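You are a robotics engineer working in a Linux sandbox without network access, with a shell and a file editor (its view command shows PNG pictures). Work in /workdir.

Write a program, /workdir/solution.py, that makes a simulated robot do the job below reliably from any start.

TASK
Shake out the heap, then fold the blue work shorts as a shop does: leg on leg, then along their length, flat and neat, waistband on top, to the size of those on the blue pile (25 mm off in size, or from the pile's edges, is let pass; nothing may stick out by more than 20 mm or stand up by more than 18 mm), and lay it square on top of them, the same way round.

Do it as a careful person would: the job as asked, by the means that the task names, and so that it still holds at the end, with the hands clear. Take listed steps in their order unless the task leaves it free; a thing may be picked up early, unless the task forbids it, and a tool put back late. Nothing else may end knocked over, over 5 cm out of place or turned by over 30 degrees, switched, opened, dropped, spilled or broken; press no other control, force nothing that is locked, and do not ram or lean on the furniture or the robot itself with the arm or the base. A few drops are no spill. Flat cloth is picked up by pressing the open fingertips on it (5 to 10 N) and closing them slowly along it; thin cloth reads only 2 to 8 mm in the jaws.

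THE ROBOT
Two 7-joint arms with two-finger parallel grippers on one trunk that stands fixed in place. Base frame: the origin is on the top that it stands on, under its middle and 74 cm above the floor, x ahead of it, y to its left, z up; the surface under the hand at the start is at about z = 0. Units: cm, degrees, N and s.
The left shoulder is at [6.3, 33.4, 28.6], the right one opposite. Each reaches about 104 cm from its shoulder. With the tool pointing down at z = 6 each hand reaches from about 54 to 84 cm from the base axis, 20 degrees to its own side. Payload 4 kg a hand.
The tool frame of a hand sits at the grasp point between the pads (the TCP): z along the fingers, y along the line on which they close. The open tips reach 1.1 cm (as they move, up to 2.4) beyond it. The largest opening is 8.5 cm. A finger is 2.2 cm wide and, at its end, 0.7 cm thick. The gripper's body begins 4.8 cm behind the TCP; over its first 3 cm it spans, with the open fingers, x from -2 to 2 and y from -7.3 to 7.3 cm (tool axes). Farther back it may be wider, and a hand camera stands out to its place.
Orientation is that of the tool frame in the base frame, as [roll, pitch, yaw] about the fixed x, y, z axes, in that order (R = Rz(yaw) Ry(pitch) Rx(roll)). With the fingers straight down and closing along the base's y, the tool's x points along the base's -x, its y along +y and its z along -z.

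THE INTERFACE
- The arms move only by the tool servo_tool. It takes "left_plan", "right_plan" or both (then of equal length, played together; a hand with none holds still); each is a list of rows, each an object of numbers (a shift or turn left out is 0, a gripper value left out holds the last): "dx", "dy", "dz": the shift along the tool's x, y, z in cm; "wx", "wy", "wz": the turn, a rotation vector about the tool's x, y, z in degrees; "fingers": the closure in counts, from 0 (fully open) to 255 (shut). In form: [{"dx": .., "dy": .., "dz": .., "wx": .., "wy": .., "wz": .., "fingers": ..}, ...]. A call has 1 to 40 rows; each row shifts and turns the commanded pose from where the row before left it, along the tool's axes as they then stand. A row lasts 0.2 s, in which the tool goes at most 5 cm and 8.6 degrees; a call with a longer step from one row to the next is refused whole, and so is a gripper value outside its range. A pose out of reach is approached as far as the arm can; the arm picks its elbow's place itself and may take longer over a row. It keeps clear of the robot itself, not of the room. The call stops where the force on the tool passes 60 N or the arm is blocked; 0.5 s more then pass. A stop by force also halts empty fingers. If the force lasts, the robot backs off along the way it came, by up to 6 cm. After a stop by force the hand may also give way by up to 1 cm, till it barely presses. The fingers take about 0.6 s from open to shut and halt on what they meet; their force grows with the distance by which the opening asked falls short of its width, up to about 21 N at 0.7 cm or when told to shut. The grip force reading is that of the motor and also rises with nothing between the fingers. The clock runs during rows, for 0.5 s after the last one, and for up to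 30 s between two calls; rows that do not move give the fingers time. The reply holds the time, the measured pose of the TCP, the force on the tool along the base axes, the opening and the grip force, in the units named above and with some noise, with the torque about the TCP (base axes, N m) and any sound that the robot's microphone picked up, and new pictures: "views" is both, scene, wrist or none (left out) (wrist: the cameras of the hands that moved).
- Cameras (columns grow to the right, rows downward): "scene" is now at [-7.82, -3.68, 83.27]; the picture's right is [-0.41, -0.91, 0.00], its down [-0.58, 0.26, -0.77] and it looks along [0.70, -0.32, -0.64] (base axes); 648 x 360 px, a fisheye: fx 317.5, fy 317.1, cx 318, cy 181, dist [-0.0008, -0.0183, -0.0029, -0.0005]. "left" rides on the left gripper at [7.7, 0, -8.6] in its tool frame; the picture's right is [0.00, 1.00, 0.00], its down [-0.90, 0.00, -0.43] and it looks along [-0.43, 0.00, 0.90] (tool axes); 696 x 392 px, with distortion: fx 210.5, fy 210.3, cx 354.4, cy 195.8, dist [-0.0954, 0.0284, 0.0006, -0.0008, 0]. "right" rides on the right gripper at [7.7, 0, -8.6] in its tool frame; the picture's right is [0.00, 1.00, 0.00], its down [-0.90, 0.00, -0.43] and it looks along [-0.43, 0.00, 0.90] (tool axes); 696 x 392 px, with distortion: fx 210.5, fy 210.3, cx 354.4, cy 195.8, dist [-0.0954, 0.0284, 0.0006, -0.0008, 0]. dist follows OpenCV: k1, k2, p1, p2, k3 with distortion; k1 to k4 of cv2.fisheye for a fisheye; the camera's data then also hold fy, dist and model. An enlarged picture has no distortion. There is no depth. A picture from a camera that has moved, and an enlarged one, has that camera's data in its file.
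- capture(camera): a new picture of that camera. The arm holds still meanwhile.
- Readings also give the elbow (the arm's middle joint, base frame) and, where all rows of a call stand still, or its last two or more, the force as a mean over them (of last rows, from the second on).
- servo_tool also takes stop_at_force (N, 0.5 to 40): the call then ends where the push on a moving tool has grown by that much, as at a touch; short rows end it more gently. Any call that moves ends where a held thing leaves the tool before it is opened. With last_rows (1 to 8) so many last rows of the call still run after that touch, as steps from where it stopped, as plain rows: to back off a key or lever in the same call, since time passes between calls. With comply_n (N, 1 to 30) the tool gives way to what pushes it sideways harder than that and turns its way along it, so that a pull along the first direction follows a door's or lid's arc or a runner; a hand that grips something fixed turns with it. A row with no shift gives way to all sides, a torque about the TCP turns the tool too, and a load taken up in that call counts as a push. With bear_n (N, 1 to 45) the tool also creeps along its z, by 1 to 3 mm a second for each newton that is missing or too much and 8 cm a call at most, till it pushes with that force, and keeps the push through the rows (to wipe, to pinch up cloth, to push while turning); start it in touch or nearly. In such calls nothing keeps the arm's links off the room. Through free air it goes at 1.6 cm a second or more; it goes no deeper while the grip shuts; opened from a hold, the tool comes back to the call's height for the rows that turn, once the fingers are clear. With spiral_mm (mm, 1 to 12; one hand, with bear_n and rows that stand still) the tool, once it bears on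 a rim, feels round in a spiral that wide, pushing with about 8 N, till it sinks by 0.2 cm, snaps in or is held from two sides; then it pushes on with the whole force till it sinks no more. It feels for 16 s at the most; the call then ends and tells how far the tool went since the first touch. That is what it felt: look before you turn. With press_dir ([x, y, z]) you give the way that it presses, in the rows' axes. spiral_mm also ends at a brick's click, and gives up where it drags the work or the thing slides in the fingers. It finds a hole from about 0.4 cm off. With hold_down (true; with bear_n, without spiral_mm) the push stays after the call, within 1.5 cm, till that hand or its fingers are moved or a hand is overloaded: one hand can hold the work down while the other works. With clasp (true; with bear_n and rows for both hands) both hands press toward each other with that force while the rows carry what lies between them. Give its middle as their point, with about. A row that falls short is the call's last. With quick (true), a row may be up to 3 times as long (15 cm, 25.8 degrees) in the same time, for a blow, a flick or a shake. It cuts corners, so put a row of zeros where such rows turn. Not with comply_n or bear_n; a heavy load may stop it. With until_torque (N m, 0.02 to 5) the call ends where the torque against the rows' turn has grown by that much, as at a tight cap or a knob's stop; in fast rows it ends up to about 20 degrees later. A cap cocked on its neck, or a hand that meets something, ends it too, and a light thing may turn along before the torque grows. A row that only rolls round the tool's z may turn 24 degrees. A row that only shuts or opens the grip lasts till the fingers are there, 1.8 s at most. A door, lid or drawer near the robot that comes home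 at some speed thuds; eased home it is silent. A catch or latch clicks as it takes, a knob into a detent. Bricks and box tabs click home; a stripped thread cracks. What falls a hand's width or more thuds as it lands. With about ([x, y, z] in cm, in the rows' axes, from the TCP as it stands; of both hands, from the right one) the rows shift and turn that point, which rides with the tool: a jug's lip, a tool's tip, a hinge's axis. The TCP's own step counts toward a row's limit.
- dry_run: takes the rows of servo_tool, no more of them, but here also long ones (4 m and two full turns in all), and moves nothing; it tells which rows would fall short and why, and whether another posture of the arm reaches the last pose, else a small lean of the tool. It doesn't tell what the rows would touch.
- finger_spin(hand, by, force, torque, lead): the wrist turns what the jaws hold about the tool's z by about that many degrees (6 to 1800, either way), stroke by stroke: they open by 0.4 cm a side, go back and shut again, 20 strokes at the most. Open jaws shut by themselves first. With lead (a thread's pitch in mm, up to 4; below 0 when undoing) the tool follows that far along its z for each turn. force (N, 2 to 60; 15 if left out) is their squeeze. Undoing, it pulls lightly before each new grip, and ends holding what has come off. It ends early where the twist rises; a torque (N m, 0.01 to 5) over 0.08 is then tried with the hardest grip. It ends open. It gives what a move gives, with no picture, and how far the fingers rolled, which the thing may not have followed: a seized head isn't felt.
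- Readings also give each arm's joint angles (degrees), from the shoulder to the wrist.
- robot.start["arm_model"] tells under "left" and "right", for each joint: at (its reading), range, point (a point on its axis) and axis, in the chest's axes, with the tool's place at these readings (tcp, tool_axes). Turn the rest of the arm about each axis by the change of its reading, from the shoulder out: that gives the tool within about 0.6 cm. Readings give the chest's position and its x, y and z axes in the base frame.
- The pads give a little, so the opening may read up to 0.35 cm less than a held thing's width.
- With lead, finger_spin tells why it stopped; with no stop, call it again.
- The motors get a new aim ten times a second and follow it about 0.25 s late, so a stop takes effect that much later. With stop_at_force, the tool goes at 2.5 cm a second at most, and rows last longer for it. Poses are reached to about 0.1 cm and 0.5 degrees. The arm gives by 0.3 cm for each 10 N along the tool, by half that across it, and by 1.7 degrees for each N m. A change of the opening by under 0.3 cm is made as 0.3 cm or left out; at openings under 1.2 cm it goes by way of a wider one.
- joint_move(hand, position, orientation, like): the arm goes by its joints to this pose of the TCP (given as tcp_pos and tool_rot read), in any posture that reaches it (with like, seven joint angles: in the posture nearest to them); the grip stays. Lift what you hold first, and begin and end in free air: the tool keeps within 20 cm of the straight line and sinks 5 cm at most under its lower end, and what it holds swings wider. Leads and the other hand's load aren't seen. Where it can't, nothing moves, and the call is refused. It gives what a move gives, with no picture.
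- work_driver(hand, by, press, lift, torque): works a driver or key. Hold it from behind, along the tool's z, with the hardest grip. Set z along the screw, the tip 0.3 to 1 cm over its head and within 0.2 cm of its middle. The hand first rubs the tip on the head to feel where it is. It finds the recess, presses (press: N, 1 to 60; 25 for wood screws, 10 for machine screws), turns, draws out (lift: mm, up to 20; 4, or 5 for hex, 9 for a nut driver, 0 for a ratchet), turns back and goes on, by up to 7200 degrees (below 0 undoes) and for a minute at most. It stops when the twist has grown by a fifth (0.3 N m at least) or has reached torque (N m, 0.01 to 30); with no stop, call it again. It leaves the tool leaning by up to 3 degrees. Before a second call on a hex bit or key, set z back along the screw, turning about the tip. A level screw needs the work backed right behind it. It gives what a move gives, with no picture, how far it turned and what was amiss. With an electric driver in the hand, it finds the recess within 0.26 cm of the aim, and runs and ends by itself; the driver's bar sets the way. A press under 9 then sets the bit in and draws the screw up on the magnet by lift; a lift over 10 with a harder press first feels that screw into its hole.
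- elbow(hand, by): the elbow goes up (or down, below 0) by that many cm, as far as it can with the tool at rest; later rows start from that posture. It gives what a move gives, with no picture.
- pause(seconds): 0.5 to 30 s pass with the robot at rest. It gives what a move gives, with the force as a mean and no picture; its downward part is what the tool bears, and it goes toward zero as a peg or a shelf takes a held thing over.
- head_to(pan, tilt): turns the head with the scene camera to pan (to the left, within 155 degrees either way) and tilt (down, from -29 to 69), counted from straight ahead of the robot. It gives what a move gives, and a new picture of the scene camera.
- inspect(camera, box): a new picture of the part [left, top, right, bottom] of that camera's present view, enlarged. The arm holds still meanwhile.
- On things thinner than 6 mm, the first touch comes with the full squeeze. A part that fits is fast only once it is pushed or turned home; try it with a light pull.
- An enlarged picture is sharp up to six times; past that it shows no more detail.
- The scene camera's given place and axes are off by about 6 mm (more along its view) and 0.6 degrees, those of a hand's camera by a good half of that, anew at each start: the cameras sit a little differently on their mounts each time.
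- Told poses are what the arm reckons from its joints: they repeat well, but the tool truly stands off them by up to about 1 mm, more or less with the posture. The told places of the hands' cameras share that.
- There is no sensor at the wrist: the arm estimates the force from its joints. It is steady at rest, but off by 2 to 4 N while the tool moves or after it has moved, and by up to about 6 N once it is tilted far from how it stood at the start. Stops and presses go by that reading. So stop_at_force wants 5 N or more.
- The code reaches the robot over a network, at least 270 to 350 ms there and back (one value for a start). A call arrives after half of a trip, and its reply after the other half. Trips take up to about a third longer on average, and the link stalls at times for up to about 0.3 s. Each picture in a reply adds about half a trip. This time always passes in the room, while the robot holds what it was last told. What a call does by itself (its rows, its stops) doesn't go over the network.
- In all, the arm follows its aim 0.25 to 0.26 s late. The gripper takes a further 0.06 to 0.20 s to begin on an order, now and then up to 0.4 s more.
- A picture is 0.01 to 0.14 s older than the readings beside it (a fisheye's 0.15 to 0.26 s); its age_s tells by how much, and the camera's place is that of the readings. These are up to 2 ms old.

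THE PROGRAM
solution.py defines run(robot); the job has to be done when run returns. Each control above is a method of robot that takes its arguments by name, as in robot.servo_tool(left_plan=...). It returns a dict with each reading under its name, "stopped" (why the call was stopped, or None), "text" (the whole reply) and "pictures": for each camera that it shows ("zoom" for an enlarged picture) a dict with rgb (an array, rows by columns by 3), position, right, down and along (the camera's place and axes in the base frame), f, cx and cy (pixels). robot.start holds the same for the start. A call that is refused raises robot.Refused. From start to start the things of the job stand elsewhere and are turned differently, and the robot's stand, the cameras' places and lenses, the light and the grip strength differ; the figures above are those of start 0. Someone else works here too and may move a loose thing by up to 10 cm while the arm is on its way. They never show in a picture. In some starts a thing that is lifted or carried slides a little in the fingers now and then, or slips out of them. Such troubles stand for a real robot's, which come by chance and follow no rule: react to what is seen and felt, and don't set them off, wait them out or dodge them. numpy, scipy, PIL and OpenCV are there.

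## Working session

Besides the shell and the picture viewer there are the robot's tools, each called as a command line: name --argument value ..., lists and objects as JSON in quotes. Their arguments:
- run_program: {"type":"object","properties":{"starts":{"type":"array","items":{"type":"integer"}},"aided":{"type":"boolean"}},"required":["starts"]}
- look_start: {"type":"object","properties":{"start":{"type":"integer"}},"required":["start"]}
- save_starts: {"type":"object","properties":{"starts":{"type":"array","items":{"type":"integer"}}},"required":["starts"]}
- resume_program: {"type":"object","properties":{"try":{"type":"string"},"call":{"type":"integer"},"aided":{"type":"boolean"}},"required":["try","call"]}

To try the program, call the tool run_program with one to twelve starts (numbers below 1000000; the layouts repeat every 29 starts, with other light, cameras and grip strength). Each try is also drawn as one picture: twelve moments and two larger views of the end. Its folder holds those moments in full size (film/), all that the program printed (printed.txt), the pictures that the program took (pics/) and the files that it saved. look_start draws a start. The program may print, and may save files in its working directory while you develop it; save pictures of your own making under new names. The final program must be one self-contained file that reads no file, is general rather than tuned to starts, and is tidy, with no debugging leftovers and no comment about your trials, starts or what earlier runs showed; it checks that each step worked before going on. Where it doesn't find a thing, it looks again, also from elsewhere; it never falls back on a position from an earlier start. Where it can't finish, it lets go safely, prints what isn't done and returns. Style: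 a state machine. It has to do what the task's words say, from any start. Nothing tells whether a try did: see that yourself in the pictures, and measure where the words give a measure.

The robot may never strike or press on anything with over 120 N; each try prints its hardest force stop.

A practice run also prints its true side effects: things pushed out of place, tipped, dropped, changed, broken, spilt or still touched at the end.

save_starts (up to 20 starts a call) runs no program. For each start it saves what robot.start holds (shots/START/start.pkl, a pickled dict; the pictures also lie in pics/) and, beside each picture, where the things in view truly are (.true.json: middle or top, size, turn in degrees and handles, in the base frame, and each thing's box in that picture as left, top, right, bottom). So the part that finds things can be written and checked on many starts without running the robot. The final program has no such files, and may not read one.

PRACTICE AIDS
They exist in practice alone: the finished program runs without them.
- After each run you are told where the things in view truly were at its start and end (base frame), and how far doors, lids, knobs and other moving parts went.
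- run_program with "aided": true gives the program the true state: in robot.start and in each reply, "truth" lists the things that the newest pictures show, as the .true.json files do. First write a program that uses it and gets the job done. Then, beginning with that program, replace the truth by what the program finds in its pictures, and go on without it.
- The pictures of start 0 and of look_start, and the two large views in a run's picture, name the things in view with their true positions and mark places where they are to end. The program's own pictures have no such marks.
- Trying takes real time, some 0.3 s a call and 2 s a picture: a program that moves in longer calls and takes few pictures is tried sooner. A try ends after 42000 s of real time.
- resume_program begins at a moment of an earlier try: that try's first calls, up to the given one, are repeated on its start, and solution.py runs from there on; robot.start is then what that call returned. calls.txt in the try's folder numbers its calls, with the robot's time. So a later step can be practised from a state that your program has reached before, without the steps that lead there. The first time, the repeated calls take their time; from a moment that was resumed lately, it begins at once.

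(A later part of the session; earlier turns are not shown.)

```bash
cd /workdir; cat src/a_geo.py src/b_arms.py
```

```text
"""Shake out a pair of shorts, fold them twice and lay them on the pile.

Units are cm and degrees, in the robot's base frame.
"""
import functools
import itertools

import cv2
import numpy as np
from scipy.ndimage import binary_fill_holes, map_coordinates
from scipy.optimize import least_squares
from scipy.spatial.transform import Rotation

HANDS = ("left", "right")
SIDE = {"left": 1, "right": -1}
OTHER = {"left": "right", "right": "left"}

# Outline of a folded pair: first axis from the middle fold to the side seam,
# second axis from the cross fold to the waistband.
FOLDED = np.array([(-15.5, -12.4), (11.2, -12.7), (13.4, 6.5), (5.7, 6.7),
                   (3.7, 9.7), (3.7, 13.8), (-15.1, 14.0)])
PILE_TOP = 3.2
WAIST, LENGTH = 37.4, 45.7          # of the shorts when they lie open
TIP = 2.4           # the shut fingertips reach this far beyond the tool point


# ---------------------------------------------------------------- geometry

def unit(v):
    v = np.asarray(v, float)
    return v / (np.linalg.norm(v) + 1e-12)


def dist(a, b):
    return np.linalg.norm(np.asarray(a, float) - b, axis=-1)


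def heading(angle):
    return np.array([np.cos(np.radians(angle)), np.sin(np.radians(angle))])


def bearing(v):
    return float(np.degrees(np.arctan2(v[1], v[0])))


def wrap(angle, period=360):
    return (angle + period / 2) % period - period / 2


def short_of(value, least):
    return np.maximum(least - value, 0)


def placed(shape, origin, angle):
    """Points of a shape whose first axis is laid along the given angle."""
    shape = np.asarray(shape, float)
    return (np.asarray(origin) + shape[..., :1] * heading(angle)
            + shape[..., 1:] * heading(angle + 90))


def local(points, origin, angle):
    """The inverse of placed()."""
    d = np.asarray(points, float) - origin
    return np.stack([d @ heading(angle), d @ heading(angle + 90)], -1)


def lifted(points, z):
    points = np.asarray(points, float)
    return np.concatenate([points, np.full(points.shape[:-1] + (1,), float(z))], -1)


def outline(polygon, spacing=0.5):
    """Evenly spaced points round a polygon."""
    ends = zip(polygon, np.roll(polygon, -1, 0))
    return np.vstack([np.linspace(a, b, max(1, int(dist(a, b) / spacing)), endpoint=False)
                      for a, b in ends])


# ---------------------------------------------------------------- plan grid

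RES = 0.25
CORNER = np.array([105.0, 95.0])
GRID = np.stack(np.meshgrid(CORNER[0] - RES * np.arange(440),
                            CORNER[1] - RES * np.arange(760), indexing="ij"), -1)


def cell(points):
    """Column and row of points in the plan grid."""
    return ((CORNER - np.asarray(points, float)) / RES)[..., ::-1]


def value_at(field, points):
    c = cell(points).reshape(-1, 2)
    values = map_coordinates(field, [c[:, 1], c[:, 0]], order=1, mode="nearest")
    return values.reshape(np.shape(points)[:-1])


def disc(radius):
    size = 2 * int(round(radius / RES)) + 1
    return cv2.getStructuringElement(cv2.MORPH_ELLIPSE, (size, size))


def depth(mask):
    """Signed distance to a mask's border, positive inside."""
    inside = cv2.distanceTransform(mask.astype("u1"), cv2.DIST_L2, 5)
    outside = cv2.distanceTransform((~mask).astype("u1"), cv2.DIST_L2, 5)
    return RES * np.clip(np.where(mask, inside - 0.5, 0.5 - outside), -999, 999)


def grown(mask, by):
    return depth(mask) > -by


def opened(mask, radius):
    return cv2.morphologyEx(mask.astype("u1"), cv2.MORPH_OPEN, disc(radius)) > 0


def filled(polygon):
    mask = np.zeros(GRID.shape[:2], "u1")
    cv2.fillPoly(mask, [np.round(cell(polygon) * 8).astype("i4")], 1, shift=3)
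    return mask > 0


def area(mask):
    return mask.sum() * RES ** 2


def blobs(mask, least):
    """The connected parts of a mask with at least that area, largest first."""
    _, labels, stats, _ = cv2.connectedComponentsWithStats(mask.astype("u1"))
    order = 1 + np.argsort(-stats[1:, 4])
    return [labels == i for i in order if stats[i, 4] * RES ** 2 >= least]


# ---------------------------------------------------------------- pictures

def project(picture, points):
    """Pixels of points in a picture, and which of them lie inside it."""
    d = np.asarray(points, float) - picture["position"]
    x, y, z = (d @ np.asarray(picture[axis]) for axis in ("right", "down", "along"))
    k = picture.get("dist")
    if k is not None and picture.get("model") == "fisheye":
        r = np.hypot(x, y) + 1e-9
        t = np.arctan2(r, z)
        gain = t * np.polyval([k[3], k[2], k[1], k[0], 1], t * t) / r
        u, v, seen = x * gain, y * gain, t < 1.1
    else:
        seen = z > 0.5
        u, v = x / np.maximum(z, 0.5), y / np.maximum(z, 0.5)
        if k is not None:
            r2 = u * u + v * v
            seen = seen & (r2 < 5)
            gain = np.polyval([k[4], k[1], k[0], 1], r2)
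            u, v = (u * gain + 2 * k[2] * u * v + k[3] * (r2 + 2 * u * u),
                    v * gain + 2 * k[3] * u * v + k[2] * (r2 + 2 * v * v))
    u = u * picture["f"] + picture["cx"]
    v = v * picture.get("fy", picture["f"]) + picture["cy"]
    rows, columns = picture["rgb"].shape[:2]
    seen = seen & (u >= 0) & (u <= columns - 1) & (v >= 0) & (v <= rows - 1)
    return np.stack([u, v], -1), seen


def sample(picture, image, points):
    """An image's values where its picture shows a 2-d array of points."""
    pixels, seen = project(picture, points)
    pixels = np.where(seen[..., None], pixels, -9).astype("f4")
    return cv2.remap(image, pixels[..., 0], pixels[..., 1], cv2.INTER_LINEAR), seen


def blueness(picture, blur=1.0):
    rgb = cv2.GaussianBlur(picture["rgb"].astype("f4"), (0, 0), blur)
    return (rgb[..., 2] - rgb[..., 0]) / (rgb.sum(-1) + 15)


def plan_blueness(picture, z):
    return sample(picture, blueness(picture), lifted(GRID, z))


def cast(picture, points, z):
    """Where the camera's rays through points meet the level z."""
    eye = np.asarray(picture["position"], float)
    d = np.asarray(points, float) - eye
    return eye[:2] + d[..., :2] * ((z - eye[2]) / np.minimum(d[..., 2:], -1.0))


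def corrected(picture, error):
    """A picture with its camera moved by a shift and a turn in its own axes."""
    axes = np.array([picture[axis] for axis in ("right", "down", "along")], float).T
    right, down, along = (axes @ Rotation.from_rotvec(error[3:], degrees=True).as_matrix()).T
    return dict(picture, position=picture["position"] + axes @ error[:3],
                right=right, down=down, along=along)


def find_pads(picture, tcp, axes):
    """A point on the shut jaws and the point where the picture seems to show it.

    The mark is the pair of light pads between the dark fingers.
    """
    step = 0.05
    face = np.sign(axes[:, 0] @ (picture["position"] - tcp))
    origin = tcp + TIP * axes[:, 2] + 1.1 * face * axes[:, 0]
    z, y = np.meshgrid(np.arange(-4.2, -0.9, step), np.arange(-1.15, 1.16, step), indexing="ij")
    mark = ((z > -3.6) & (abs(y) > 0.07) & (abs(y) < 0.58)).astype("f4")
    z, y = np.meshgrid(np.arange(-7.2, 2.1, step), np.arange(-4.15, 4.16, step), indexing="ij")
    points = origin + z[..., None] * axes[:, 2] + y[..., None] * axes[:, 1]
    grey, _ = sample(picture, picture["rgb"].astype("f4").mean(-1), points)
    match = cv2.matchTemplate(grey, cv2.GaussianBlur(mark, (0, 0), 1.2), cv2.TM_CCOEFF_NORMED)
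    _, best, _, (column, row) = cv2.minMaxLoc(match)
    if best < 0.8:
        return None
    return origin, origin + (row * step - 3) * axes[:, 2] + (column * step - 3) * axes[:, 1]


def camera_error(view, sightings):
    """The mounting error that explains where the pads were seen."""
    def misfit(error):
        moved = corrected(view, error)
        off = [project(moved, true)[0] - project(view, seen)[0] for true, seen in sightings]
        return np.r_[np.ravel(off) / 0.3, error / [0.6, 0.6, 1.2, 0.6, 0.6, 0.6]]
    return least_squares(misfit, np.zeros(6), loss="soft_l1", f_scale=3, diff_step=None).x


def tones(picture):
    """The blueness of the table's wood and of the cloth."""
    blue, seen = plan_blueness(picture, 0)
    wood = float(np.percentile(blue[seen & (dist(GRID, (26, 0)) < 12)], 40))
    near = seen & (GRID[..., 0] > 18) & (dist(GRID, (0, 0)) < 90)
    cloth = opened(near & (blue > wood + 0.17) & (blue < wood + 0.33), 5)
    return wood, float(np.percentile(blue[cloth], 60)) if cloth.any() else wood + 0.23


def find_table(picture, wood, hidden):
    """The corners of the table top: the rectangle best lined by steps from wood to dark."""
    blue, seen = plan_blueness(picture, 0)
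    red = cv2.GaussianBlur(picture["rgb"][..., 0].astype("f4"), (0, 0), 0.7)
    light = sample(picture, np.log(red + 10), lifted(GRID, 0))[0]
    layers = np.dstack([light, blue, seen & ~hidden]).astype("f4")
    along, across = np.arange(-20, 115.0), np.arange(-95, 96.0)
    lattice = np.stack(np.meshgrid(along, across, indexing="ij"), -1)
    fits = []
    for angle in np.arange(-70, 70.1, 1):
        where = cell(placed(lattice, (0, 0), angle)).astype("f4")
        turned = cv2.remap(layers, where, None, cv2.INTER_LINEAR)

        def edge(way, axis):
            inner, outer = np.roll(turned, way, axis), np.roll(turned, -way, axis)
            step = np.clip((inner[..., 0] - outer[..., 0]) / 0.25, 0, 1)
            counts = (inner[..., 1] < wood + 0.06) & (np.roll(outer, -way, axis)[..., 1] < wood + 0.17)
            return (step * counts - 0.2) * inner[..., 2] * outer[..., 2]

        lefts = np.where(across > 10, edge(1, 1).cumsum(0), -99)
        rights = np.where(across < -10, edge(-1, 1).cumsum(0), -99)
        fronts = edge(1, 0).cumsum(1)
        rows, left, right = np.arange(len(along)), lefts.argmax(1), rights.argmax(1)
        score = lefts[rows, left] + rights[rows, right] + fronts[rows, left] - fronts[rows, right]
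        far = np.where(along > 45, score, -99).argmax()
        fits.append((score[far], angle, along[far], across[left[far]], across[right[far]]))
    _, angle, far, left, right = max(fits)
    return placed([(-20, right), (far, right), (far, left), (-20, left)], (0, 0), angle)


def fit_outline(shape, mask, hidden, guesses, foot=None):
    """The (misfit, origin, angle) of a shape whose border best follows a mask's.

    The misfit is the share of the area in which the two differ. For a thick
    thing, foot tells where the picture shows the lower end of its sides.
    """
    field, blind = depth(mask), depth(hidden)
    rim = outline(shape)

    def offsets(x):
        points = placed(rim, x[:2], x[2])
        off = value_at(field, points)
        if foot is not None:
            off = np.minimum(off, value_at(field, foot(points)))
        return np.where(value_at(blind, points) > -1, 0.3, off)

    def misfit(x):
        return area((filled(placed(shape, x[:2], x[2])) ^ mask) & ~hidden) / max(area(mask), 1)

    fits = [least_squares(offsets, guess, loss="cauchy", f_scale=0.5, max_nfev=25).x
            for guess in sorted(guesses, key=misfit)[:5]]
    best = min(fits, key=misfit)
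    return misfit(best), best[:2], wrap(best[2])


def find_pile(picture, parts, hidden):
    """The (misfit, centre, angle) of the pile, from the pieces of cloth seen at its top's level."""
    def foot(points):
        return cast(picture, lifted(points, PILE_TOP / 2), PILE_TOP)

    fits = [(1.0, np.zeros(2), 0.0)]
    for part in parts:
        part = binary_fill_holes(part)
        middle = GRID[part].mean(0)
        guesses = [np.r_[middle - placed((-2.5, -1), (0, 0), a), a] for a in range(0, 360, 10)]
        fits.append(fit_outline(FOLDED, part, hidden, guesses, foot))
    return min(fits, key=lambda fit: fit[0])


def shadow(picture, limbs, z):
    """What limbs (end, end, radius) hide of the level z in a picture."""
    eye = np.asarray(picture["position"], float)
    rays = lifted(GRID[::2, ::2], z) - eye
    rays /= np.linalg.norm(rays, axis=-1, keepdims=True)
    hidden = np.zeros(rays.shape[:2], bool)
    for a, b, radius in limbs:
        for point in np.linspace(a, b, 2 + int(dist(a, b) / 4)) - eye:
            hidden |= rays @ point > np.sqrt(max(point @ point - radius ** 2, 0))
    return hidden.repeat(2, 0).repeat(2, 1)


# ---------------------------------------------------------------- arms
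#
# A pose is [x, y, z, yaw, lean_x, lean_y]: the place of the shut fingertips, the
# side on which the hand's camera stands, and where the fingers point off the plumb.

UPPER_ARM, FOREARM, HAND = 42.1, 31.4, 33.4
DOWN = np.diag([1.0, -1.0, -1.0])


def shoulder(hand):
    return np.array([6.0, 33.0 * SIDE[hand], 28.6])


def tool_axes(pose):
    lean = Rotation.from_rotvec([pose[5], -pose[4], 0], degrees=True)
    return (lean * Rotation.from_euler("z", pose[3], degrees=True)).as_matrix() @ DOWN


def strain(hand, tip, leans):
    """How far the arm is from being at ease with its tips there, for each lean."""
    size = np.linalg.norm(leans, axis=-1, keepdims=True) + 1e-9
    axis = np.concatenate([np.sin(np.radians(size)) * leans / size, -np.cos(np.radians(size))], -1)
    wrist = tip - HAND * axis - shoulder(hand)
    span, out = np.linalg.norm(wrist, axis=-1), np.linalg.norm(wrist[..., :2], axis=-1)
    cosine = (FOREARM ** 2 + span ** 2 - UPPER_ARM ** 2) / (2 * FOREARM * span)
    slope = np.arctan2(wrist[..., 2], out) - np.arccos(np.clip(cosine, -1, 1))
    along = (np.cos(slope) * (wrist[..., :2] * axis[..., :2]).sum(-1) / out
             + np.sin(slope) * axis[..., 2])
    bend = np.degrees(np.arccos(np.clip(along, -1, 1)))
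    return np.maximum.reduce([0 * span, span - 70.5, 32 - span, 15 - out, (bend - 106) / 2])


def eased(hand, pose, way=None):
    """The pose with the least added lean, along a given way or else the arm's, that is at ease."""
    pose = np.array(pose, float)
    if way is None:
        way = unit(pose[:2] - shoulder(hand)[:2])
    amounts = np.arange(-60, 101.0)
    leans = pose[4:] + amounts[:, None] * way
    pose[4:] = leans[np.argmin(100 * strain(hand, pose[:3], leans) + abs(amounts))]
    return pose


def aloft(hand, xy, z, yaw):
    return eased(hand, np.r_[xy, z, yaw, 0, 0])


def level(hand, xy, z, yaw):
    """A pose with both fingertips at the height z, leaning no more than the reach needs."""
    pose = eased(hand, np.r_[xy, z, yaw, 0, 0], heading(yaw))
    if np.hypot(*pose[4:]) > 50 or strain(hand, pose[:3], pose[4:]) > 0.5:
        pose = aloft(hand, xy, z, yaw)
    pose[2] += 1.1 * np.sin(np.radians(np.hypot(*pose[4:])))
    return pose


def raised(pose, by):
    return pose + [0, 0, by, 0, 0, 0]


def shifted(pose, by):
    return pose + np.r_[by, 0, 0, 0, 0]


def closure(opening):
    return int(round(255 * (1 - opening / 8.5)))


class Setback(Exception):
    """A step didn't work; the cloth has to be taken up afresh."""


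class Arms:
    """The two arms, moved along poses."""

    def __init__(self, robot):
        self.robot = robot
        self.poses = {}
        self.read(robot.start)

    def read(self, reply):
        self.reply = reply
        for hand in HANDS:
            axes = self.axes(hand)
            tip = self.tcp(hand) + TIP * axes[:, 2]
            lean = np.degrees(np.arccos(np.clip(-axes[2, 2], -1, 1))) * unit(axes[:2, 2])
            yaw = bearing((tool_axes([0, 0, 0, 0, *lean]) @ DOWN).T @ axes[:, 0])
            out = bearing(tip - shoulder(hand))
            self.poses[hand] = np.r_[tip, out + wrap(yaw - out), lean]
        return reply

    def tcp(self, hand):
        return np.array(self.reply[hand + "_tcp_pos"], float)

    def axes(self, hand):
        return Rotation.from_euler("xyz", self.reply[hand + "_tool_rot"], degrees=True).as_matrix()

    def xy(self, hand):
        return self.poses[hand][:2]

    def yaw(self, hand):
        return self.poses[hand][3]

    def width(self, hand):
        return self.reply[hand + "_width"]

    def holds(self, hand):
        return 0.12 < self.width(hand) < 3.2

    def span(self):
        return float(dist(self.poses["left"][:3], self.poses["right"][:3]))

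    def limbs(self, hands=HANDS):
        """The arms as rods (end, end, radius)."""
        rods = []
        for hand in hands:
            top, elbow = shoulder(hand), np.array(self.reply[hand + "_elbow"], float)
            tcp, axes = self.tcp(hand), self.axes(hand)
            wrist, palm = tcp - 31 * axes[:, 2], tcp - 9 * axes[:, 2]
            rods += [(top * [1, 1, 0], top, 6), (top, elbow, 7), (elbow, wrist, 6),
                     (wrist, palm, 5.5), (palm, palm + 7 * axes[:, 0], 4), (palm, tcp, 3)]
        return rods

    def fingers(self, hand):
        """The open fingers as rods."""
        tcp, (_, across, along) = self.tcp(hand), self.axes(hand).T
        return [(tcp + side * 5 * across + 1.5 * along, tcp + side * 6 * across - 6 * along, 2)
                for side in (1, -1)] + [(tcp - 6 * along - 5 * across, tcp - 6 * along + 5 * across, 2.5)]

    def rows(self, hand, poses, fingers):
        place, axes, rows = self.tcp(hand), self.axes(hand), []
        for i, pose in enumerate(poses):
            to_axes = tool_axes(pose)
            to_place = pose[:3] - TIP * to_axes[:, 2]
            turn = Rotation.from_matrix(axes.T @ to_axes).as_rotvec(degrees=True)
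            row = dict(zip(("dx", "dy", "dz", "wx", "wy", "wz"),
                           map(float, np.r_[axes.T @ (to_place - place), turn])))
            if fingers is not None:
                counts = np.atleast_1d(fingers)
                row["fingers"] = int(counts[min(i, len(counts) - 1)])
            rows.append(row)
            place, axes = to_place, to_axes
        return rows

    def play(self, paths, fingers=None, **options):
        """Runs one row for each pose. Fingers: counts for all hands, or by hand."""
        counts = fingers if isinstance(fingers, dict) else dict.fromkeys(paths, fingers)
        plans = {hand + "_plan": self.rows(hand, poses, counts.get(hand))
                 for hand, poses in paths.items()}
        return self.read(self.robot.servo_tool(**plans, **options))

    def route(self, stations, step):
        """Poses, one for each row, that lead the hands together through the stations."""
        turn = 7.5 if step < 5 else min(2.2 * step, 22)
        here = {hand: self.poses[hand] for station in stations for hand in station}
        paths = {hand: [] for hand in here}
        for station in stations:
            goal = {hand: np.asarray(station.get(hand, here[hand]), float) for hand in here}
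            ts = np.linspace(0, 1, 41)
            fine = {hand: np.array([here[hand] + t * (goal[hand] - here[hand]) for t in ts])
                    for hand in here}
            for hand in here:
                fine[hand][1:] = [eased(hand, pose) if pose[2] > 7 else pose for pose in fine[hand][1:]]
                goal[hand] = fine[hand][-1]
            moves = np.array([np.diff(poses, axis=0) for poses in fine.values()])
            turns = np.linalg.norm(moves[..., 3:], axis=-1)
            shifts = np.linalg.norm(moves[..., :3], axis=-1) + TIP * np.radians(turns)
            clock = np.r_[0, np.cumsum(np.maximum(shifts / step, turns / turn).max(0) + 1e-6)]
            ticks = np.linspace(0, clock[-1], int(np.ceil(clock[-1])) + 1)[1:]
            for hand in here:
                paths[hand] += list(np.stack([np.interp(ticks, clock, c) for c in fine[hand].T], -1))
            here = goal
        return paths

    def move(self, *stations, step=9.0, fingers=None):
        """Moves through stations, each a pose by hand, at step cm a row."""
        paths = self.route(stations, step)
        for _ in range(4):
            for first in range(0, len(next(iter(paths.values()))), 40):
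                part = {hand: poses[first:first + 40] for hand, poses in paths.items()}
                reply = self.play(part, fingers, quick=step > 5 or first > 0)
                if reply["stopped"]:
                    raise Setback("a move was stopped: " + str(reply["stopped"]))
                gaps = np.max([dist(np.array(poses)[:, :3], self.poses[hand][:3])
                               for hand, poses in part.items()], axis=0)
                if gaps[-1] > 1.2:
                    break
            else:
                return
            log('SHORT', gaps[-1].round(1), reply['text'].replace('\n', ' | '))  #DEV
            rest = range(first + min(gaps.argmin() + 1, len(gaps) - 1), len(next(iter(paths.values()))))
            paths = self.route([{hand: poses[i] for hand, poses in paths.items()} for i in rest], step)
        if gaps[-1] > 4:
            raise Setback("an arm can't get where it should")

    def swing(self, start, goal):
        """Stations that lead free hands round their shoulders rather than close past them."""
        stations = [{} for _ in range(4)]
        for hand in goal:
            centre = shoulder(hand)[:2]
            a, b = start[hand][:2] - centre, goal[hand][:2] - centre
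            for station, t in zip(stations, (0.25, 0.5, 0.75, 1)):
                pose = (1 - t) * start[hand] + t * goal[hand]
                pose[:2] = centre + (((1 - t) * np.hypot(*a) + t * np.hypot(*b))
                                     * heading((1 - t) * bearing(a) + t * bearing(b)))
                station[hand] = eased(hand, pose) if t < 1 else pose
        return stations

    def rest_pose(self, hand):
        return np.array([40.0, 56.0 * SIDE[hand], 26, 0, 0, 0])

    def home(self, hands=HANDS):
        """The arms to their rest, elbows up and wrists unwound."""
        for hand in hands:
            pose = self.rest_pose(hand)
            axes, out = tool_axes(pose), bearing(pose[:3] - shoulder(hand))
            self.read(self.robot.joint_move(
                hand=hand, position=(pose[:3] - TIP * axes[:, 2]).tolist(),
                orientation=Rotation.from_matrix(axes).as_euler("xyz", degrees=True).tolist(),
                like=[-SIDE[hand] * out, 18, 0, 90, 0, 72, SIDE[hand] * out]))

    def twisted(self, hand):
        """Whether the arm has wound itself far from its usual posture."""
        joints = self.reply[hand + "_joint angles"]
        out = bearing(self.poses[hand][:3] - shoulder(hand))
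        return abs(joints[0] + SIDE[hand] * out) > 70 or abs(joints[4]) > 80

    def lift(self, z, hands=HANDS):
        """A station straight above the hands, at z or higher."""
        return {hand: raised(self.poses[hand], max(0, z - self.poses[hand][2])) for hand in hands}

    def withdraw(self, hands=HANDS, fingers=None):
        """Straight up from the cloth, and out of the head camera's way."""
        up = self.lift(14, hands)
        self.move({hand: raised(self.poses[hand], 2) for hand in hands}, up,
                  *self.swing(up, {hand: self.rest_pose(hand) for hand in hands}), step=12, fingers=fingers)
        self.home([hand for hand in hands if self.twisted(hand)])

    def let_go(self, hands=HANDS, opening=5.0):
        self.play({hand: [self.poses[hand]] * 2 for hand in hands}, closure(opening))

    def reach(self, low, openings):
        """Brings free hands down on poses by hand, from above."""
        start = self.lift(12, low)
        self.move(start, *self.swing(start, {hand: raised(pose, 11) for hand, pose in low.items()}),
                  {hand: raised(pose, 2.5) for hand, pose in low.items()}, low, low,
                  fingers={hand: closure(openings[hand]) for hand in low})

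    def pinch(self, grips, over=0.0, force=7):
        """Presses the open tips on the cloth and closes them slowly along it."""
        self.reach({hand: level(hand, grip.place, over + 0.5, grip.yaw) for hand, grip in grips.items()},
                   {hand: grip.opening for hand, grip in grips.items()})
        shares = np.r_[0, 0, 0, np.linspace(0, 1, 7)]
        self.play({hand: [shifted(self.poses[hand], share * grip.slide) for share in shares]
                   for hand, grip in grips.items()},
                  {hand: [closure(grip.opening + share * (grip.rest - grip.opening)) for share in shares]
                   for hand, grip in grips.items()}, bear_n=force)
        note('pinch')  #DEV

    def shake(self, hands=HANDS, stroke=8):
        reply = self.play({hand: [raised(self.poses[hand], -stroke), self.poses[hand]] * 2
                           + [self.poses[hand]] * 2 for hand in hands}, quick=True)
        if reply["stopped"]:
            raise Setback("the shaking was stopped: " + str(reply["stopped"]))

    def check_hold(self, hands=HANDS):
        for hand in hands:
            if not self.holds(hand):
                raise Setback("the %s hand doesn't hold the cloth" % hand)


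class Grip:
    """A pinch: its place and yaw, the openings before and after, and how the hand slides meanwhile."""

    def __init__(self, place, yaw, opening, slide=(0, 0), rest=0.0):
        self.place, self.yaw, self.opening = np.asarray(place, float), yaw, opening
        self.slide, self.rest = np.asarray(slide, float), rest


def roll(hand, place, yaw):
    """How far a wrist is rolled from its middle."""
    return abs(yaw - bearing(place - shoulder(hand)[:2]))


def choose_yaws(grips, later=None):
    """Turns each grip by half a turn or not, to leave the wrists the most room.

    Later holds the places by hand to which the cloth is then carried.
    """
    hands = list(grips)
    axis = bearing(grips["left"].place - grips["right"].place) if later else 0
    turn = wrap(bearing(later["left"] - later["right"]) - axis) if later else 0

    def cost(yaws):
        rolls = [roll(hand, grips[hand].place, yaw) for hand, yaw in zip(hands, yaws)]
        if later is None:
            return max(rolls)
        rolls += [roll(hand, later[hand], yaw + turn) for hand, yaw in zip(hands, yaws)]
        cameras = [grips[hand].place + 11 * heading(yaw) for hand, yaw in zip(hands, yaws)]
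        return max(rolls) + 0.1 * sum(rolls) + 20 * max(0, 14 - dist(*cameras))

    options = [wrap(grips[hand].yaw, 180) + np.array([-180, 0, 180]) for hand in hands]
    for hand, yaw in zip(hands, min(itertools.product(*options), key=cost)):
        grips[hand].yaw = float(yaw)
    return grips


class Hold:
    """Cloth that hangs between the two hands, which keep their distance and their yaws to it."""

    def __init__(self, arms, span, yaw=None):
        self.arms, self.span = arms, span
        self.middle = (arms.xy("left") + arms.xy("right")) / 2
        self.axis = bearing(arms.xy("left") - arms.xy("right"))
        self.yaws = {hand: arms.yaw(hand) - self.axis if yaw is None else yaw for hand in HANDS}

    def station(self, middle, z, make=aloft):
        return {hand: make(hand, middle + SIDE[hand] * self.span / 2 * heading(self.axis), z,
                           self.axis + self.yaws[hand]) for hand in HANDS}

    def carry(self, places, z):
        """Lifts the cloth, and brings the hands over places by hand."""
        start, axis, goal = self.middle, self.axis, (places["left"] + places["right"]) / 2
        turn = wrap(bearing(places["left"] - places["right"]) - axis)
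        stations = [self.arms.lift(6), self.station(start, 0.55 * z)]
        for share in np.linspace(0, 1, 3 + int(abs(turn) / 20))[1:]:
            self.axis = axis + share * turn
            stations.append(self.station(start + share * (goal - start), z * min(1, 0.55 + share)))
        self.middle = goal
        self.arms.move(*stations, step=8)
        self.arms.check_hold()

    def lay(self, end, way, path, over=0.0, step=7.0):
        """Draws the cloth out along a way, by a path of (distance before the end, height)."""
        self.middle = end
        self.arms.move(*[self.station(end - back * way, over + z, aloft if z > 4 else level)
                         for back, z in path], step=step)
        self.arms.check_hold()

    def release(self, sweeps, opening):
        """Opens the hands and sweeps each a little way, so that the pinched pleat falls over."""
        arms, paths = self.arms, {}
        for hand in HANDS:
            pose = raised(arms.poses[hand], 0.4 * opening * abs(arms.axes(hand)[2, 1]))
            paths[hand] = [eased(hand, shifted(pose, share * sweeps[hand])) for share in (0, 0.2, 0.6, 1, 1)]
        arms.play(paths, closure(opening), quick=True)
```

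```bash
cd /workdir; cat src/c_eye.py src/d_plan.py
```

```text
# ---------------------------------------------------------------- seeing

class View:
    """One picture seen from above: where it shows cloth, and what it can't show."""

    def __init__(self, picture, tone, limbs, z):
        self.picture = picture
        blue, seen = plan_blueness(picture, z)
        post = (GRID[..., 0] < 12) & (abs(GRID[..., 1]) < 40)
        self.hidden = ~seen | post | shadow(picture, limbs, z)
        self.blue = opened((blue > tone - 0.075) & (blue < tone + 0.1) & ~self.hidden, 0.5)
        self.cloth = grown(opened(self.blue & (blue > tone - 0.04), 0.5), 1.0) & self.blue


class Eye:
    """The head camera, and what it has found of the table and the pile."""

    def __init__(self, robot, arms):
        self.robot, self.arms = robot, arms
        self.error = np.zeros(6)
        self.pile = None

    def aim(self, pan, tilt):
        self.wide = self.arms.read(self.robot.head_to(pan=pan, tilt=tilt))["pictures"]["scene"]

    def enlarged(self, points):
        pixels, _ = project(self.wide, np.asarray(points, float))
        size = self.wide["rgb"].shape[1::-1]
        box = np.r_[np.clip(pixels.min(0), 0, np.subtract(size, 20)), np.clip(pixels.max(0), 20, size)]
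        reply = self.robot.inspect(camera="scene", box=[int(edge) for edge in box])
        seen_truth(reply)  #DEV
        return reply["pictures"]["zoom"]

    def calibrate(self):
        """Finds how the head camera sits, by looking at the shut jaws in known places."""
        sightings = []
        for x, y, z in ((34, 15, 12), (54, 24, 16)):
            poses = {}
            for hand in HANDS:
                tip = np.array([x, y * SIDE[hand], z], float)
                away = unit((tip - self.wide["position"])[:2])
                poses[hand] = np.r_[tip, bearing(away), -25 * away]
            self.arms.move(poses, poses, poses, fingers=255)
            for hand in HANDS:
                close = self.enlarged(poses[hand][:3] + 7 * np.r_[np.eye(3), -np.eye(3)])
                sightings.append(find_pads(close, self.arms.tcp(hand), self.arms.axes(hand)))
        sightings = [pair for pair in sightings if pair is not None]
        if sightings:
            self.error = camera_error(self.wide, sightings)
        log('calib', len(sightings), self.error.round(2))  #DEV

    def survey(self):
        """Finds the table and the colour of the cloth."""
        self.backdrop = corrected(self.wide, self.error)
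        wood, self.tone = tones(self.backdrop)
        hidden = View(self.backdrop, self.tone, self.arms.limbs(), 0).hidden
        self.table = filled(find_table(self.backdrop, wood, hidden))
        self.on_wood = depth(self.table)
        self.in_sight = depth(self.table & ~hidden)

    def picture(self):
        reply = self.robot.capture(camera="scene")
        seen_truth(reply)  #DEV
        return corrected(reply["pictures"]["scene"], self.error)

    def view(self, z=0.5):
        """A new view of the whole table."""
        return View(self.picture(), self.tone, self.arms.limbs(), z)

    def around(self, points, margin, z=0.5):
        """A new, enlarged view of some places."""
        points = np.reshape(points, (-1, 1, 2)) + margin * np.r_[np.eye(2), -np.eye(2)]
        picture = self.enlarged(lifted(points.reshape(-1, 2), 0))
        return View(corrected(picture, self.error), self.tone, self.arms.limbs(), z)

    def from_hand(self, point, z):
        """A view of some cloth from above, by the camera of the nearer hand."""
        arms = self.arms
        hand = min(HANDS, key=lambda hand: dist(point, shoulder(hand)[:2]))
        out = bearing(point - shoulder(hand)[:2])
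        pose = aloft(hand, point - 4 * heading(out), 27, out)
        arms.move(*arms.swing(arms.lift(20, [hand]), {hand: pose}), {hand: pose}, fingers=0)
        picture = self.robot.capture(camera=hand)["pictures"][hand]
        tone = float(np.median(plan_blueness(picture, z)[0][dist(GRID, point) < 5]))
        view = View(picture, tone, arms.fingers(hand), z)
        arms.withdraw([hand])
        return view

    def on_table(self, mask, least):
        return [part for part in blobs(mask, least) if area(part & self.table) > 0.3 * area(part)]

    def fit_pile(self, view, near=None):
        """Takes the pile's place from a view, if some piece of cloth there has its outline."""
        parts = self.on_table(view.cloth, 250)
        if near is not None:
            parts = [part for part in parts if dist(GRID[part].mean(0), near) < 16]
        misfit, centre, angle = find_pile(view.picture, parts, view.hidden)
        log('pile', round(misfit, 3), np.round(centre, 1), round(angle, 1))  #DEV
        if misfit > 0.16:
            return False
        shape = placed(FOLDED, centre, angle)
        self.pile = centre, angle
        self.pile_hidden = area(filled(shape) & view.hidden) / area(filled(shape))
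        self.pile_mask = grown(filled(shape) | filled(cast(self.wide, lifted(shape, PILE_TOP), 0)), 1.5)
        self.off_pile = -depth(self.pile_mask)
        self.room = np.minimum(self.in_sight, self.off_pile)
        return True

    def look_at_pile(self):
        """Looks closely where the pile now is; the hands must be free."""
        centre = self.pile[0]
        if not self.fit_pile(self.around([centre], 30, PILE_TOP), centre) or self.pile_hidden > 0.08:
            view = self.from_hand(self.pile[0], PILE_TOP)
            self.fit_pile(view, centre)
            show('pile', view, None, poly=placed(FOLDED, *self.pile), z=PILE_TOP)  #DEV

    def free(self, points):
        """Whether points all lie on the table, in sight and off the pile."""
        return bool(np.all(value_at(self.in_sight, points) > -1) and np.all(value_at(self.off_pile, points) > 0.6))

    def shorts(self, view):
        """The shorts in a view: the largest piece of cloth beside the pile."""
        parts = self.on_table(opened(view.cloth & ~self.pile_mask, 0.75), 25)
        if not parts:
            raise Setback("the shorts aren't in sight")
        return binary_fill_holes(grown(parts[0], 1.0) & view.cloth & ~self.pile_mask)

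    def hanging_length(self, hand):
        """How far the cloth hangs down from a hand, seen on an upright plane through it."""
        picture, (x, y, top) = self.picture(), self.arms.poses[hand][:3]
        across = heading(bearing((x, y) - picture["position"][:2]) + 90)
        heights, offsets = np.arange(8, top - 22, 0.5), np.arange(-12, 12.1, 0.5)
        plane = np.array([lifted((x, y) + offsets[:, None] * across, z) for z in heights])
        now, before = (sample(p, blueness(p), plane)[0] for p in (picture, self.backdrop))
        behind = cast(picture, plane, 0)
        wood = (value_at(self.on_wood, behind) > 1) & (behind[..., 0] < CORNER[0])
        cloth = ((abs(now - self.tone) < 0.06) & (wood | (before < now - 0.05))
                 & (value_at(self.off_pile, behind) > 0))
        rows = np.flatnonzero(cv2.erode(cloth.astype("u1"), np.ones((3, 3))).any(1))
        return float(top - heights[rows[0]]) if len(rows) else 28.0


# ---------------------------------------------------------------- reading outlines

def profile(points, along):
    """For each step along the second axis, the least first coordinate of the points there."""
    steps = np.round((points[:, 1] - along[0]) / (along[1] - along[0])).astype(int)
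    inside = (steps >= 0) & (steps < len(along))
    least = np.full(len(along), np.inf)
    np.minimum.at(least, steps[inside], points[inside, 0])
    return least


def tail_grip(mask, way, keen):
    """A small pinch at the corner of the cloth that points a given way.

    A right-angled corner counts as lying keen cm farther out than it does.
    """
    kernel = disc(4).astype("f4")
    cover = cv2.filter2D(mask.astype("f4"), -1, kernel / kernel.sum())
    points = GRID[mask]
    apex = points[(points @ way - 4 * keen * np.maximum(cover[mask], 0.2)).argmax()]
    inward = unit(points[dist(points, apex) < 6].mean(0) - apex)
    return Grip(apex + 2.4 * inward, bearing(inward), 6.0)


def waist_corners(mask, angle):
    """The corners by hand of a waistband from which the cloth runs on along an angle, or None."""
    for _ in range(2):
        points = local(GRID[mask], (0, 0), angle)
        rim = points[points[:, 0] < points[:, 0].min() + 12]
        ends = {hand: placed(rim[(SIDE[hand] * rim[:, 1] - rim[:, 0]).argmax()], (0, 0), angle)
                for hand in HANDS}
        angle = bearing(ends["left"] - ends["right"]) - 90
    width = dist(ends["left"], ends["right"])
    log('waist width %.1f angle %.0f' % (width, angle))  #DEV
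    if not WAIST - 7 < width < WAIST + 2.5:
        return None
    along = np.arange(1, width - 1, 0.5)
    edge = np.minimum(profile(local(GRID[mask], ends["right"], angle), along), 20)
    bow = np.polyval(np.polyfit(along, edge, 2), along)
    log('  edge', np.percentile(edge, [0, 10, 50, 90, 100]).round(1), 'rough', np.percentile(abs(edge - bow), 90).round(2))  #DEV
    return ends if abs(bow).max() < 5 and np.percentile(abs(edge - bow), 90) < 0.9 else None


def leg_gap(mask, view, origin, angle):
    """Rows (distance from the waist, right edge, left edge) of the gap between the legs."""
    us, vs = np.arange(20, 52, RES), np.arange(-16, 16.1, RES)
    lattice = placed(np.stack(np.meshgrid(us, vs, indexing="ij"), -1), origin, angle)
    bare = value_at((~view.cloth).astype("f4"), lattice) > 0.5
    rows, middle = [], None
    for u, line in zip(us, bare):
        free = vs[line & (abs(vs - (middle or 0)) < (5 if middle is None else 1.5))]
        if len(free) < 2:
            rows, middle = [], None
            continue
        middle = np.median(free)
        right, left = vs[~line & (vs < middle)].max(initial=-16), vs[~line & (vs > middle)].min(initial=16)
        if len(rows) > 40 and max(rows[-3][1] - right, left - rows[-3][2]) > 1.5:
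            break
        rows.append((u, right, left))
        middle = (right + left) / 2
    return np.reshape(rows, (-1, 3))


# ---------------------------------------------------------------- where to work

SPOTS = np.stack(np.meshgrid(np.arange(14, 86.0, 1.5), np.arange(-63, 66.0, 1.5)), -1).reshape(-1, 2)


@functools.lru_cache(maxsize=None)
def lean_table(z):
    """The lean that the tips need at a height, by distance from the shoulder and way of leaning."""
    amounts = np.arange(-60, 81.0, 4)
    tips = shoulder("left") * [1, 1, 0] + lifted(np.arange(0.5, 130)[:, None] * [1, 0], z)
    leans = heading(np.arange(0, 91, 5)).T[:, None] * amounts[:, None]
    return np.minimum((30 * strain("left", tips[:, None, None], leans) + abs(amounts)).min(-1), 150)


def effort(hand, points, z=1, yaw=None):
    """The cost of having a hand at points; given a yaw, it may lean only along that."""
    d = points - shoulder(hand)[:2]
    off = 0 if yaw is None else abs(wrap(yaw - np.degrees(np.arctan2(d[:, 1], d[:, 0])), 180))
    span = np.hypot(*d.T)
    lean = lean_table(z)[np.minimum(span, 129).astype(int), np.round(off / 5).astype(int)]
    ease = (lean / 16) ** 2 if yaw is not None else (lean / (26 + 0.4 * z)) ** 4
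    return ease + 0.5 * short_of(span, 27) + 0.2 * short_of(points[:, 0], 22) + 2 * short_of(points[:, 0], 17) + short_of(64, abs(points[:, 1]))


def efforts(places, z=1, yaw=None):
    """The cost of having both hands at places by hand, with the arms clear of each other."""
    clear = []
    for hand in HANDS:
        root = shoulder(OTHER[hand])[:2]
        arm, tip = places[OTHER[hand]] - root, places[hand] - root
        clear.append(SIDE[hand] * (arm[:, 0] * tip[:, 1] - arm[:, 1] * tip[:, 0]) / (np.hypot(*arm.T) + 1e-9))
    return sum(effort(hand, places[hand], z, yaw) for hand in HANDS) + 1.5 * short_of(np.maximum(*clear), 18)


def abreast(at, u, span):
    return {hand: at(u, SIDE[hand] * span / 2) for hand in HANDS}


def endwise(at, v, waist_hand):
    """The hands' places on the shorts' middle line, one at the waist and one at the hems."""
    return {waist_hand: at(2.2, v), OTHER[waist_hand]: at(LENGTH - 3.2, v)}


class Spot:
    """A frame on the table in which the shorts are to lie."""

    def __init__(self, origin, angle, cost=0.0):
        self.origin, self.angle, self.cost = origin, float(angle), cost
        self.way = heading(angle)

    def at(self, u, v):
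        return placed((u, v), self.origin, self.angle)


def best_spots(cost, angles):
    """For each angle the spot with the least cost(at, angle); at(u, v) is that point of each choice."""
    spots = []
    for angle in angles:
        costs = cost(lambda u, v: SPOTS + placed((u, v), (0, 0), angle), angle)
        spots.append(Spot(SPOTS[costs.argmin()], angle, costs.min()))
    return spots


def turning(a, b):
    turn = abs(wrap(a - b))
    return 0.01 * turn + 0.05 * short_of(60, turn) + 0.5 * short_of(110, turn)


class Plan:
    """Where each step is done: on bare wood, in sight and in easy reach."""

    def __init__(self, eye):
        self.eye = eye
        self.tail = {hand: min(best_spots(functools.partial(self.tail_cost, hand),
                                          SIDE[hand] * np.arange(0, 131, 10)), key=lambda spot: spot.cost)
                     for hand in HANDS}
        angles = np.arange(-110, 111, 5)
        pairs = best_spots(functools.partial(self.pair_cost, (14, 20, 26)), angles)
        choices = []
        for hand in HANDS:
            halves = best_spots(functools.partial(self.halved_cost, hand), angles)
            for wide in best_spots(functools.partial(self.open_cost, hand), angles):
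                def total(spot):
                    return spot.cost + turning(spot.angle, wide.angle)
                pair, halved = min(pairs, key=total), min(halves, key=total)
                choices.append((wide.cost + total(pair) + total(halved), hand, pair, wide, halved))
        _, self.waist_hand, self.pair, self.open, self.halved = min(choices, key=lambda choice: choice[0])
        log('plan', self.waist_hand, *[(s.origin.round().tolist(), s.angle, round(float(s.cost), 1)) for s in (*self.tail.values(), self.pair, self.open, self.halved)])  #DEV

    def tight(self, points, margin):
        return short_of(value_at(self.eye.room, points), margin)

    def overhang(self, points, margin):
        return short_of(value_at(self.eye.on_wood, points), margin)

    def near_pile(self, points, margin):
        return short_of(value_at(self.eye.off_pile, points), margin)

    def tail_cost(self, holder, at, angle):
        """The shorts hang over the origin and are trailed along the first axis."""
        eye = np.asarray(self.eye.wide["position"])[:2]
        start, tail, end = at(0, 0), at(14, 0), at(TRAIL, 0)
        behind = sum(self.near_pile(eye + k * (start - eye), 5) for k in (1.2, 1.4, 1.6))
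        return (self.tight(at(4, 0), 8) + 2 * self.tight(tail, 9) + self.tight(tail, 12) + self.tight(at(24, 0), 8)
                + 0.3 * behind + self.overhang(at(34, 0), 10) + 0.5 * self.overhang(end, 0)
                + 0.2 * self.near_pile(at(34, 0), 6)
                + effort(holder, start, 79) + efforts({holder: end, OTHER[holder]: tail}, 25)
                + effort(OTHER[holder], tail, 1, angle) + short_of(tail[:, 0], 30) + short_of(start[:, 0], 28)
                + 0.02 * abs(angle - 70 * SIDE[holder]))

    def pair_cost(self, lags, at, angle):
        """The hands end abreast of the origin; what hangs from them lands behind it by one of the lags."""
        lands = sum(2 * self.tight(at(-lag, v), 5) + 0.5 * self.tight(at(7 - lag, 1.1 * v), 1)
                    + self.tight(at(-lag - 3, v / 3), 4) for lag in lags for v in (-19, 19)) / len(lags)
        return (lands + sum(0.3 * self.overhang(at(0, v), -4) for v in (-26, 26)) + self.overhang(at(0, 0), 5)
                + efforts(abreast(at, 0, 52), 13) + efforts(abreast(at, -PAIR_PATH[0][0], 52), 47)
                + efforts(abreast(at, -np.mean(lags), 33), 1, angle))

    def shift_pair(self, lag):
        """Finds the best spot for cloth that is known to land so far behind the hands."""
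        self.pair = min(best_spots(functools.partial(self.pair_cost, [lag]), np.arange(-70, 71, 10)),
                        key=lambda spot: spot.cost + turning(spot.angle, self.open.angle))
        log('pair', lag, self.pair.origin, self.pair.angle, self.pair.cost)  #DEV

    def open_cost(self, waist_hand, at, angle):
        """The origin is the middle of the waistband; the legs lie along the first axis."""
        lands = (sum(self.tight(at(1, v), 3) for v in (-19, -10, 0, 10, 19))
                 + sum(2 * self.tight(at(LENGTH - 1, v), 3) + self.tight(at(28, v / 2), 4) for v in (-7, 7))
                 + sum(0.3 * self.overhang(at(u, v), -3) + 0.15 * self.near_pile(at(u, v), -2)
                       for u in (25, 43) for v in (-27, -16, 16, 27)))
        return (lands + 0.5 * efforts(abreast(at, 2, 31), 1, angle) + efforts(abreast(at, 48, 31), 46)
                + efforts(endwise(at, 0, waist_hand), 1, angle))

    def halved_cost(self, waist_hand, at, angle):
        """The origin is the waist end of the middle fold; the side seams lie to the left."""
        lands = (sum(2 * self.tight(at(u, v), 2.5) for u, v in ((0, 0), (0, 19), (13, 0), (13, 22), (26, 0), (26, 26)))
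                 + sum(0.3 * self.tight(at(u, v), 1.5) + self.tight(at(u, v), -5)
                       for u in (36, LENGTH) for v in (2, 15, 28))
                 + 0.2 * self.near_pile(at(38, 34), 0))
        return (lands + 0.7 * efforts(endwise(at, 0, waist_hand), 1, angle)
                + efforts(endwise(at, 32, waist_hand), 30)
                + efforts({"left": at(26.5, 24), "right": at(26.5, 1)}, 1, angle + 90)
                + turning(angle, self.eye.pile[1] - 90))
```

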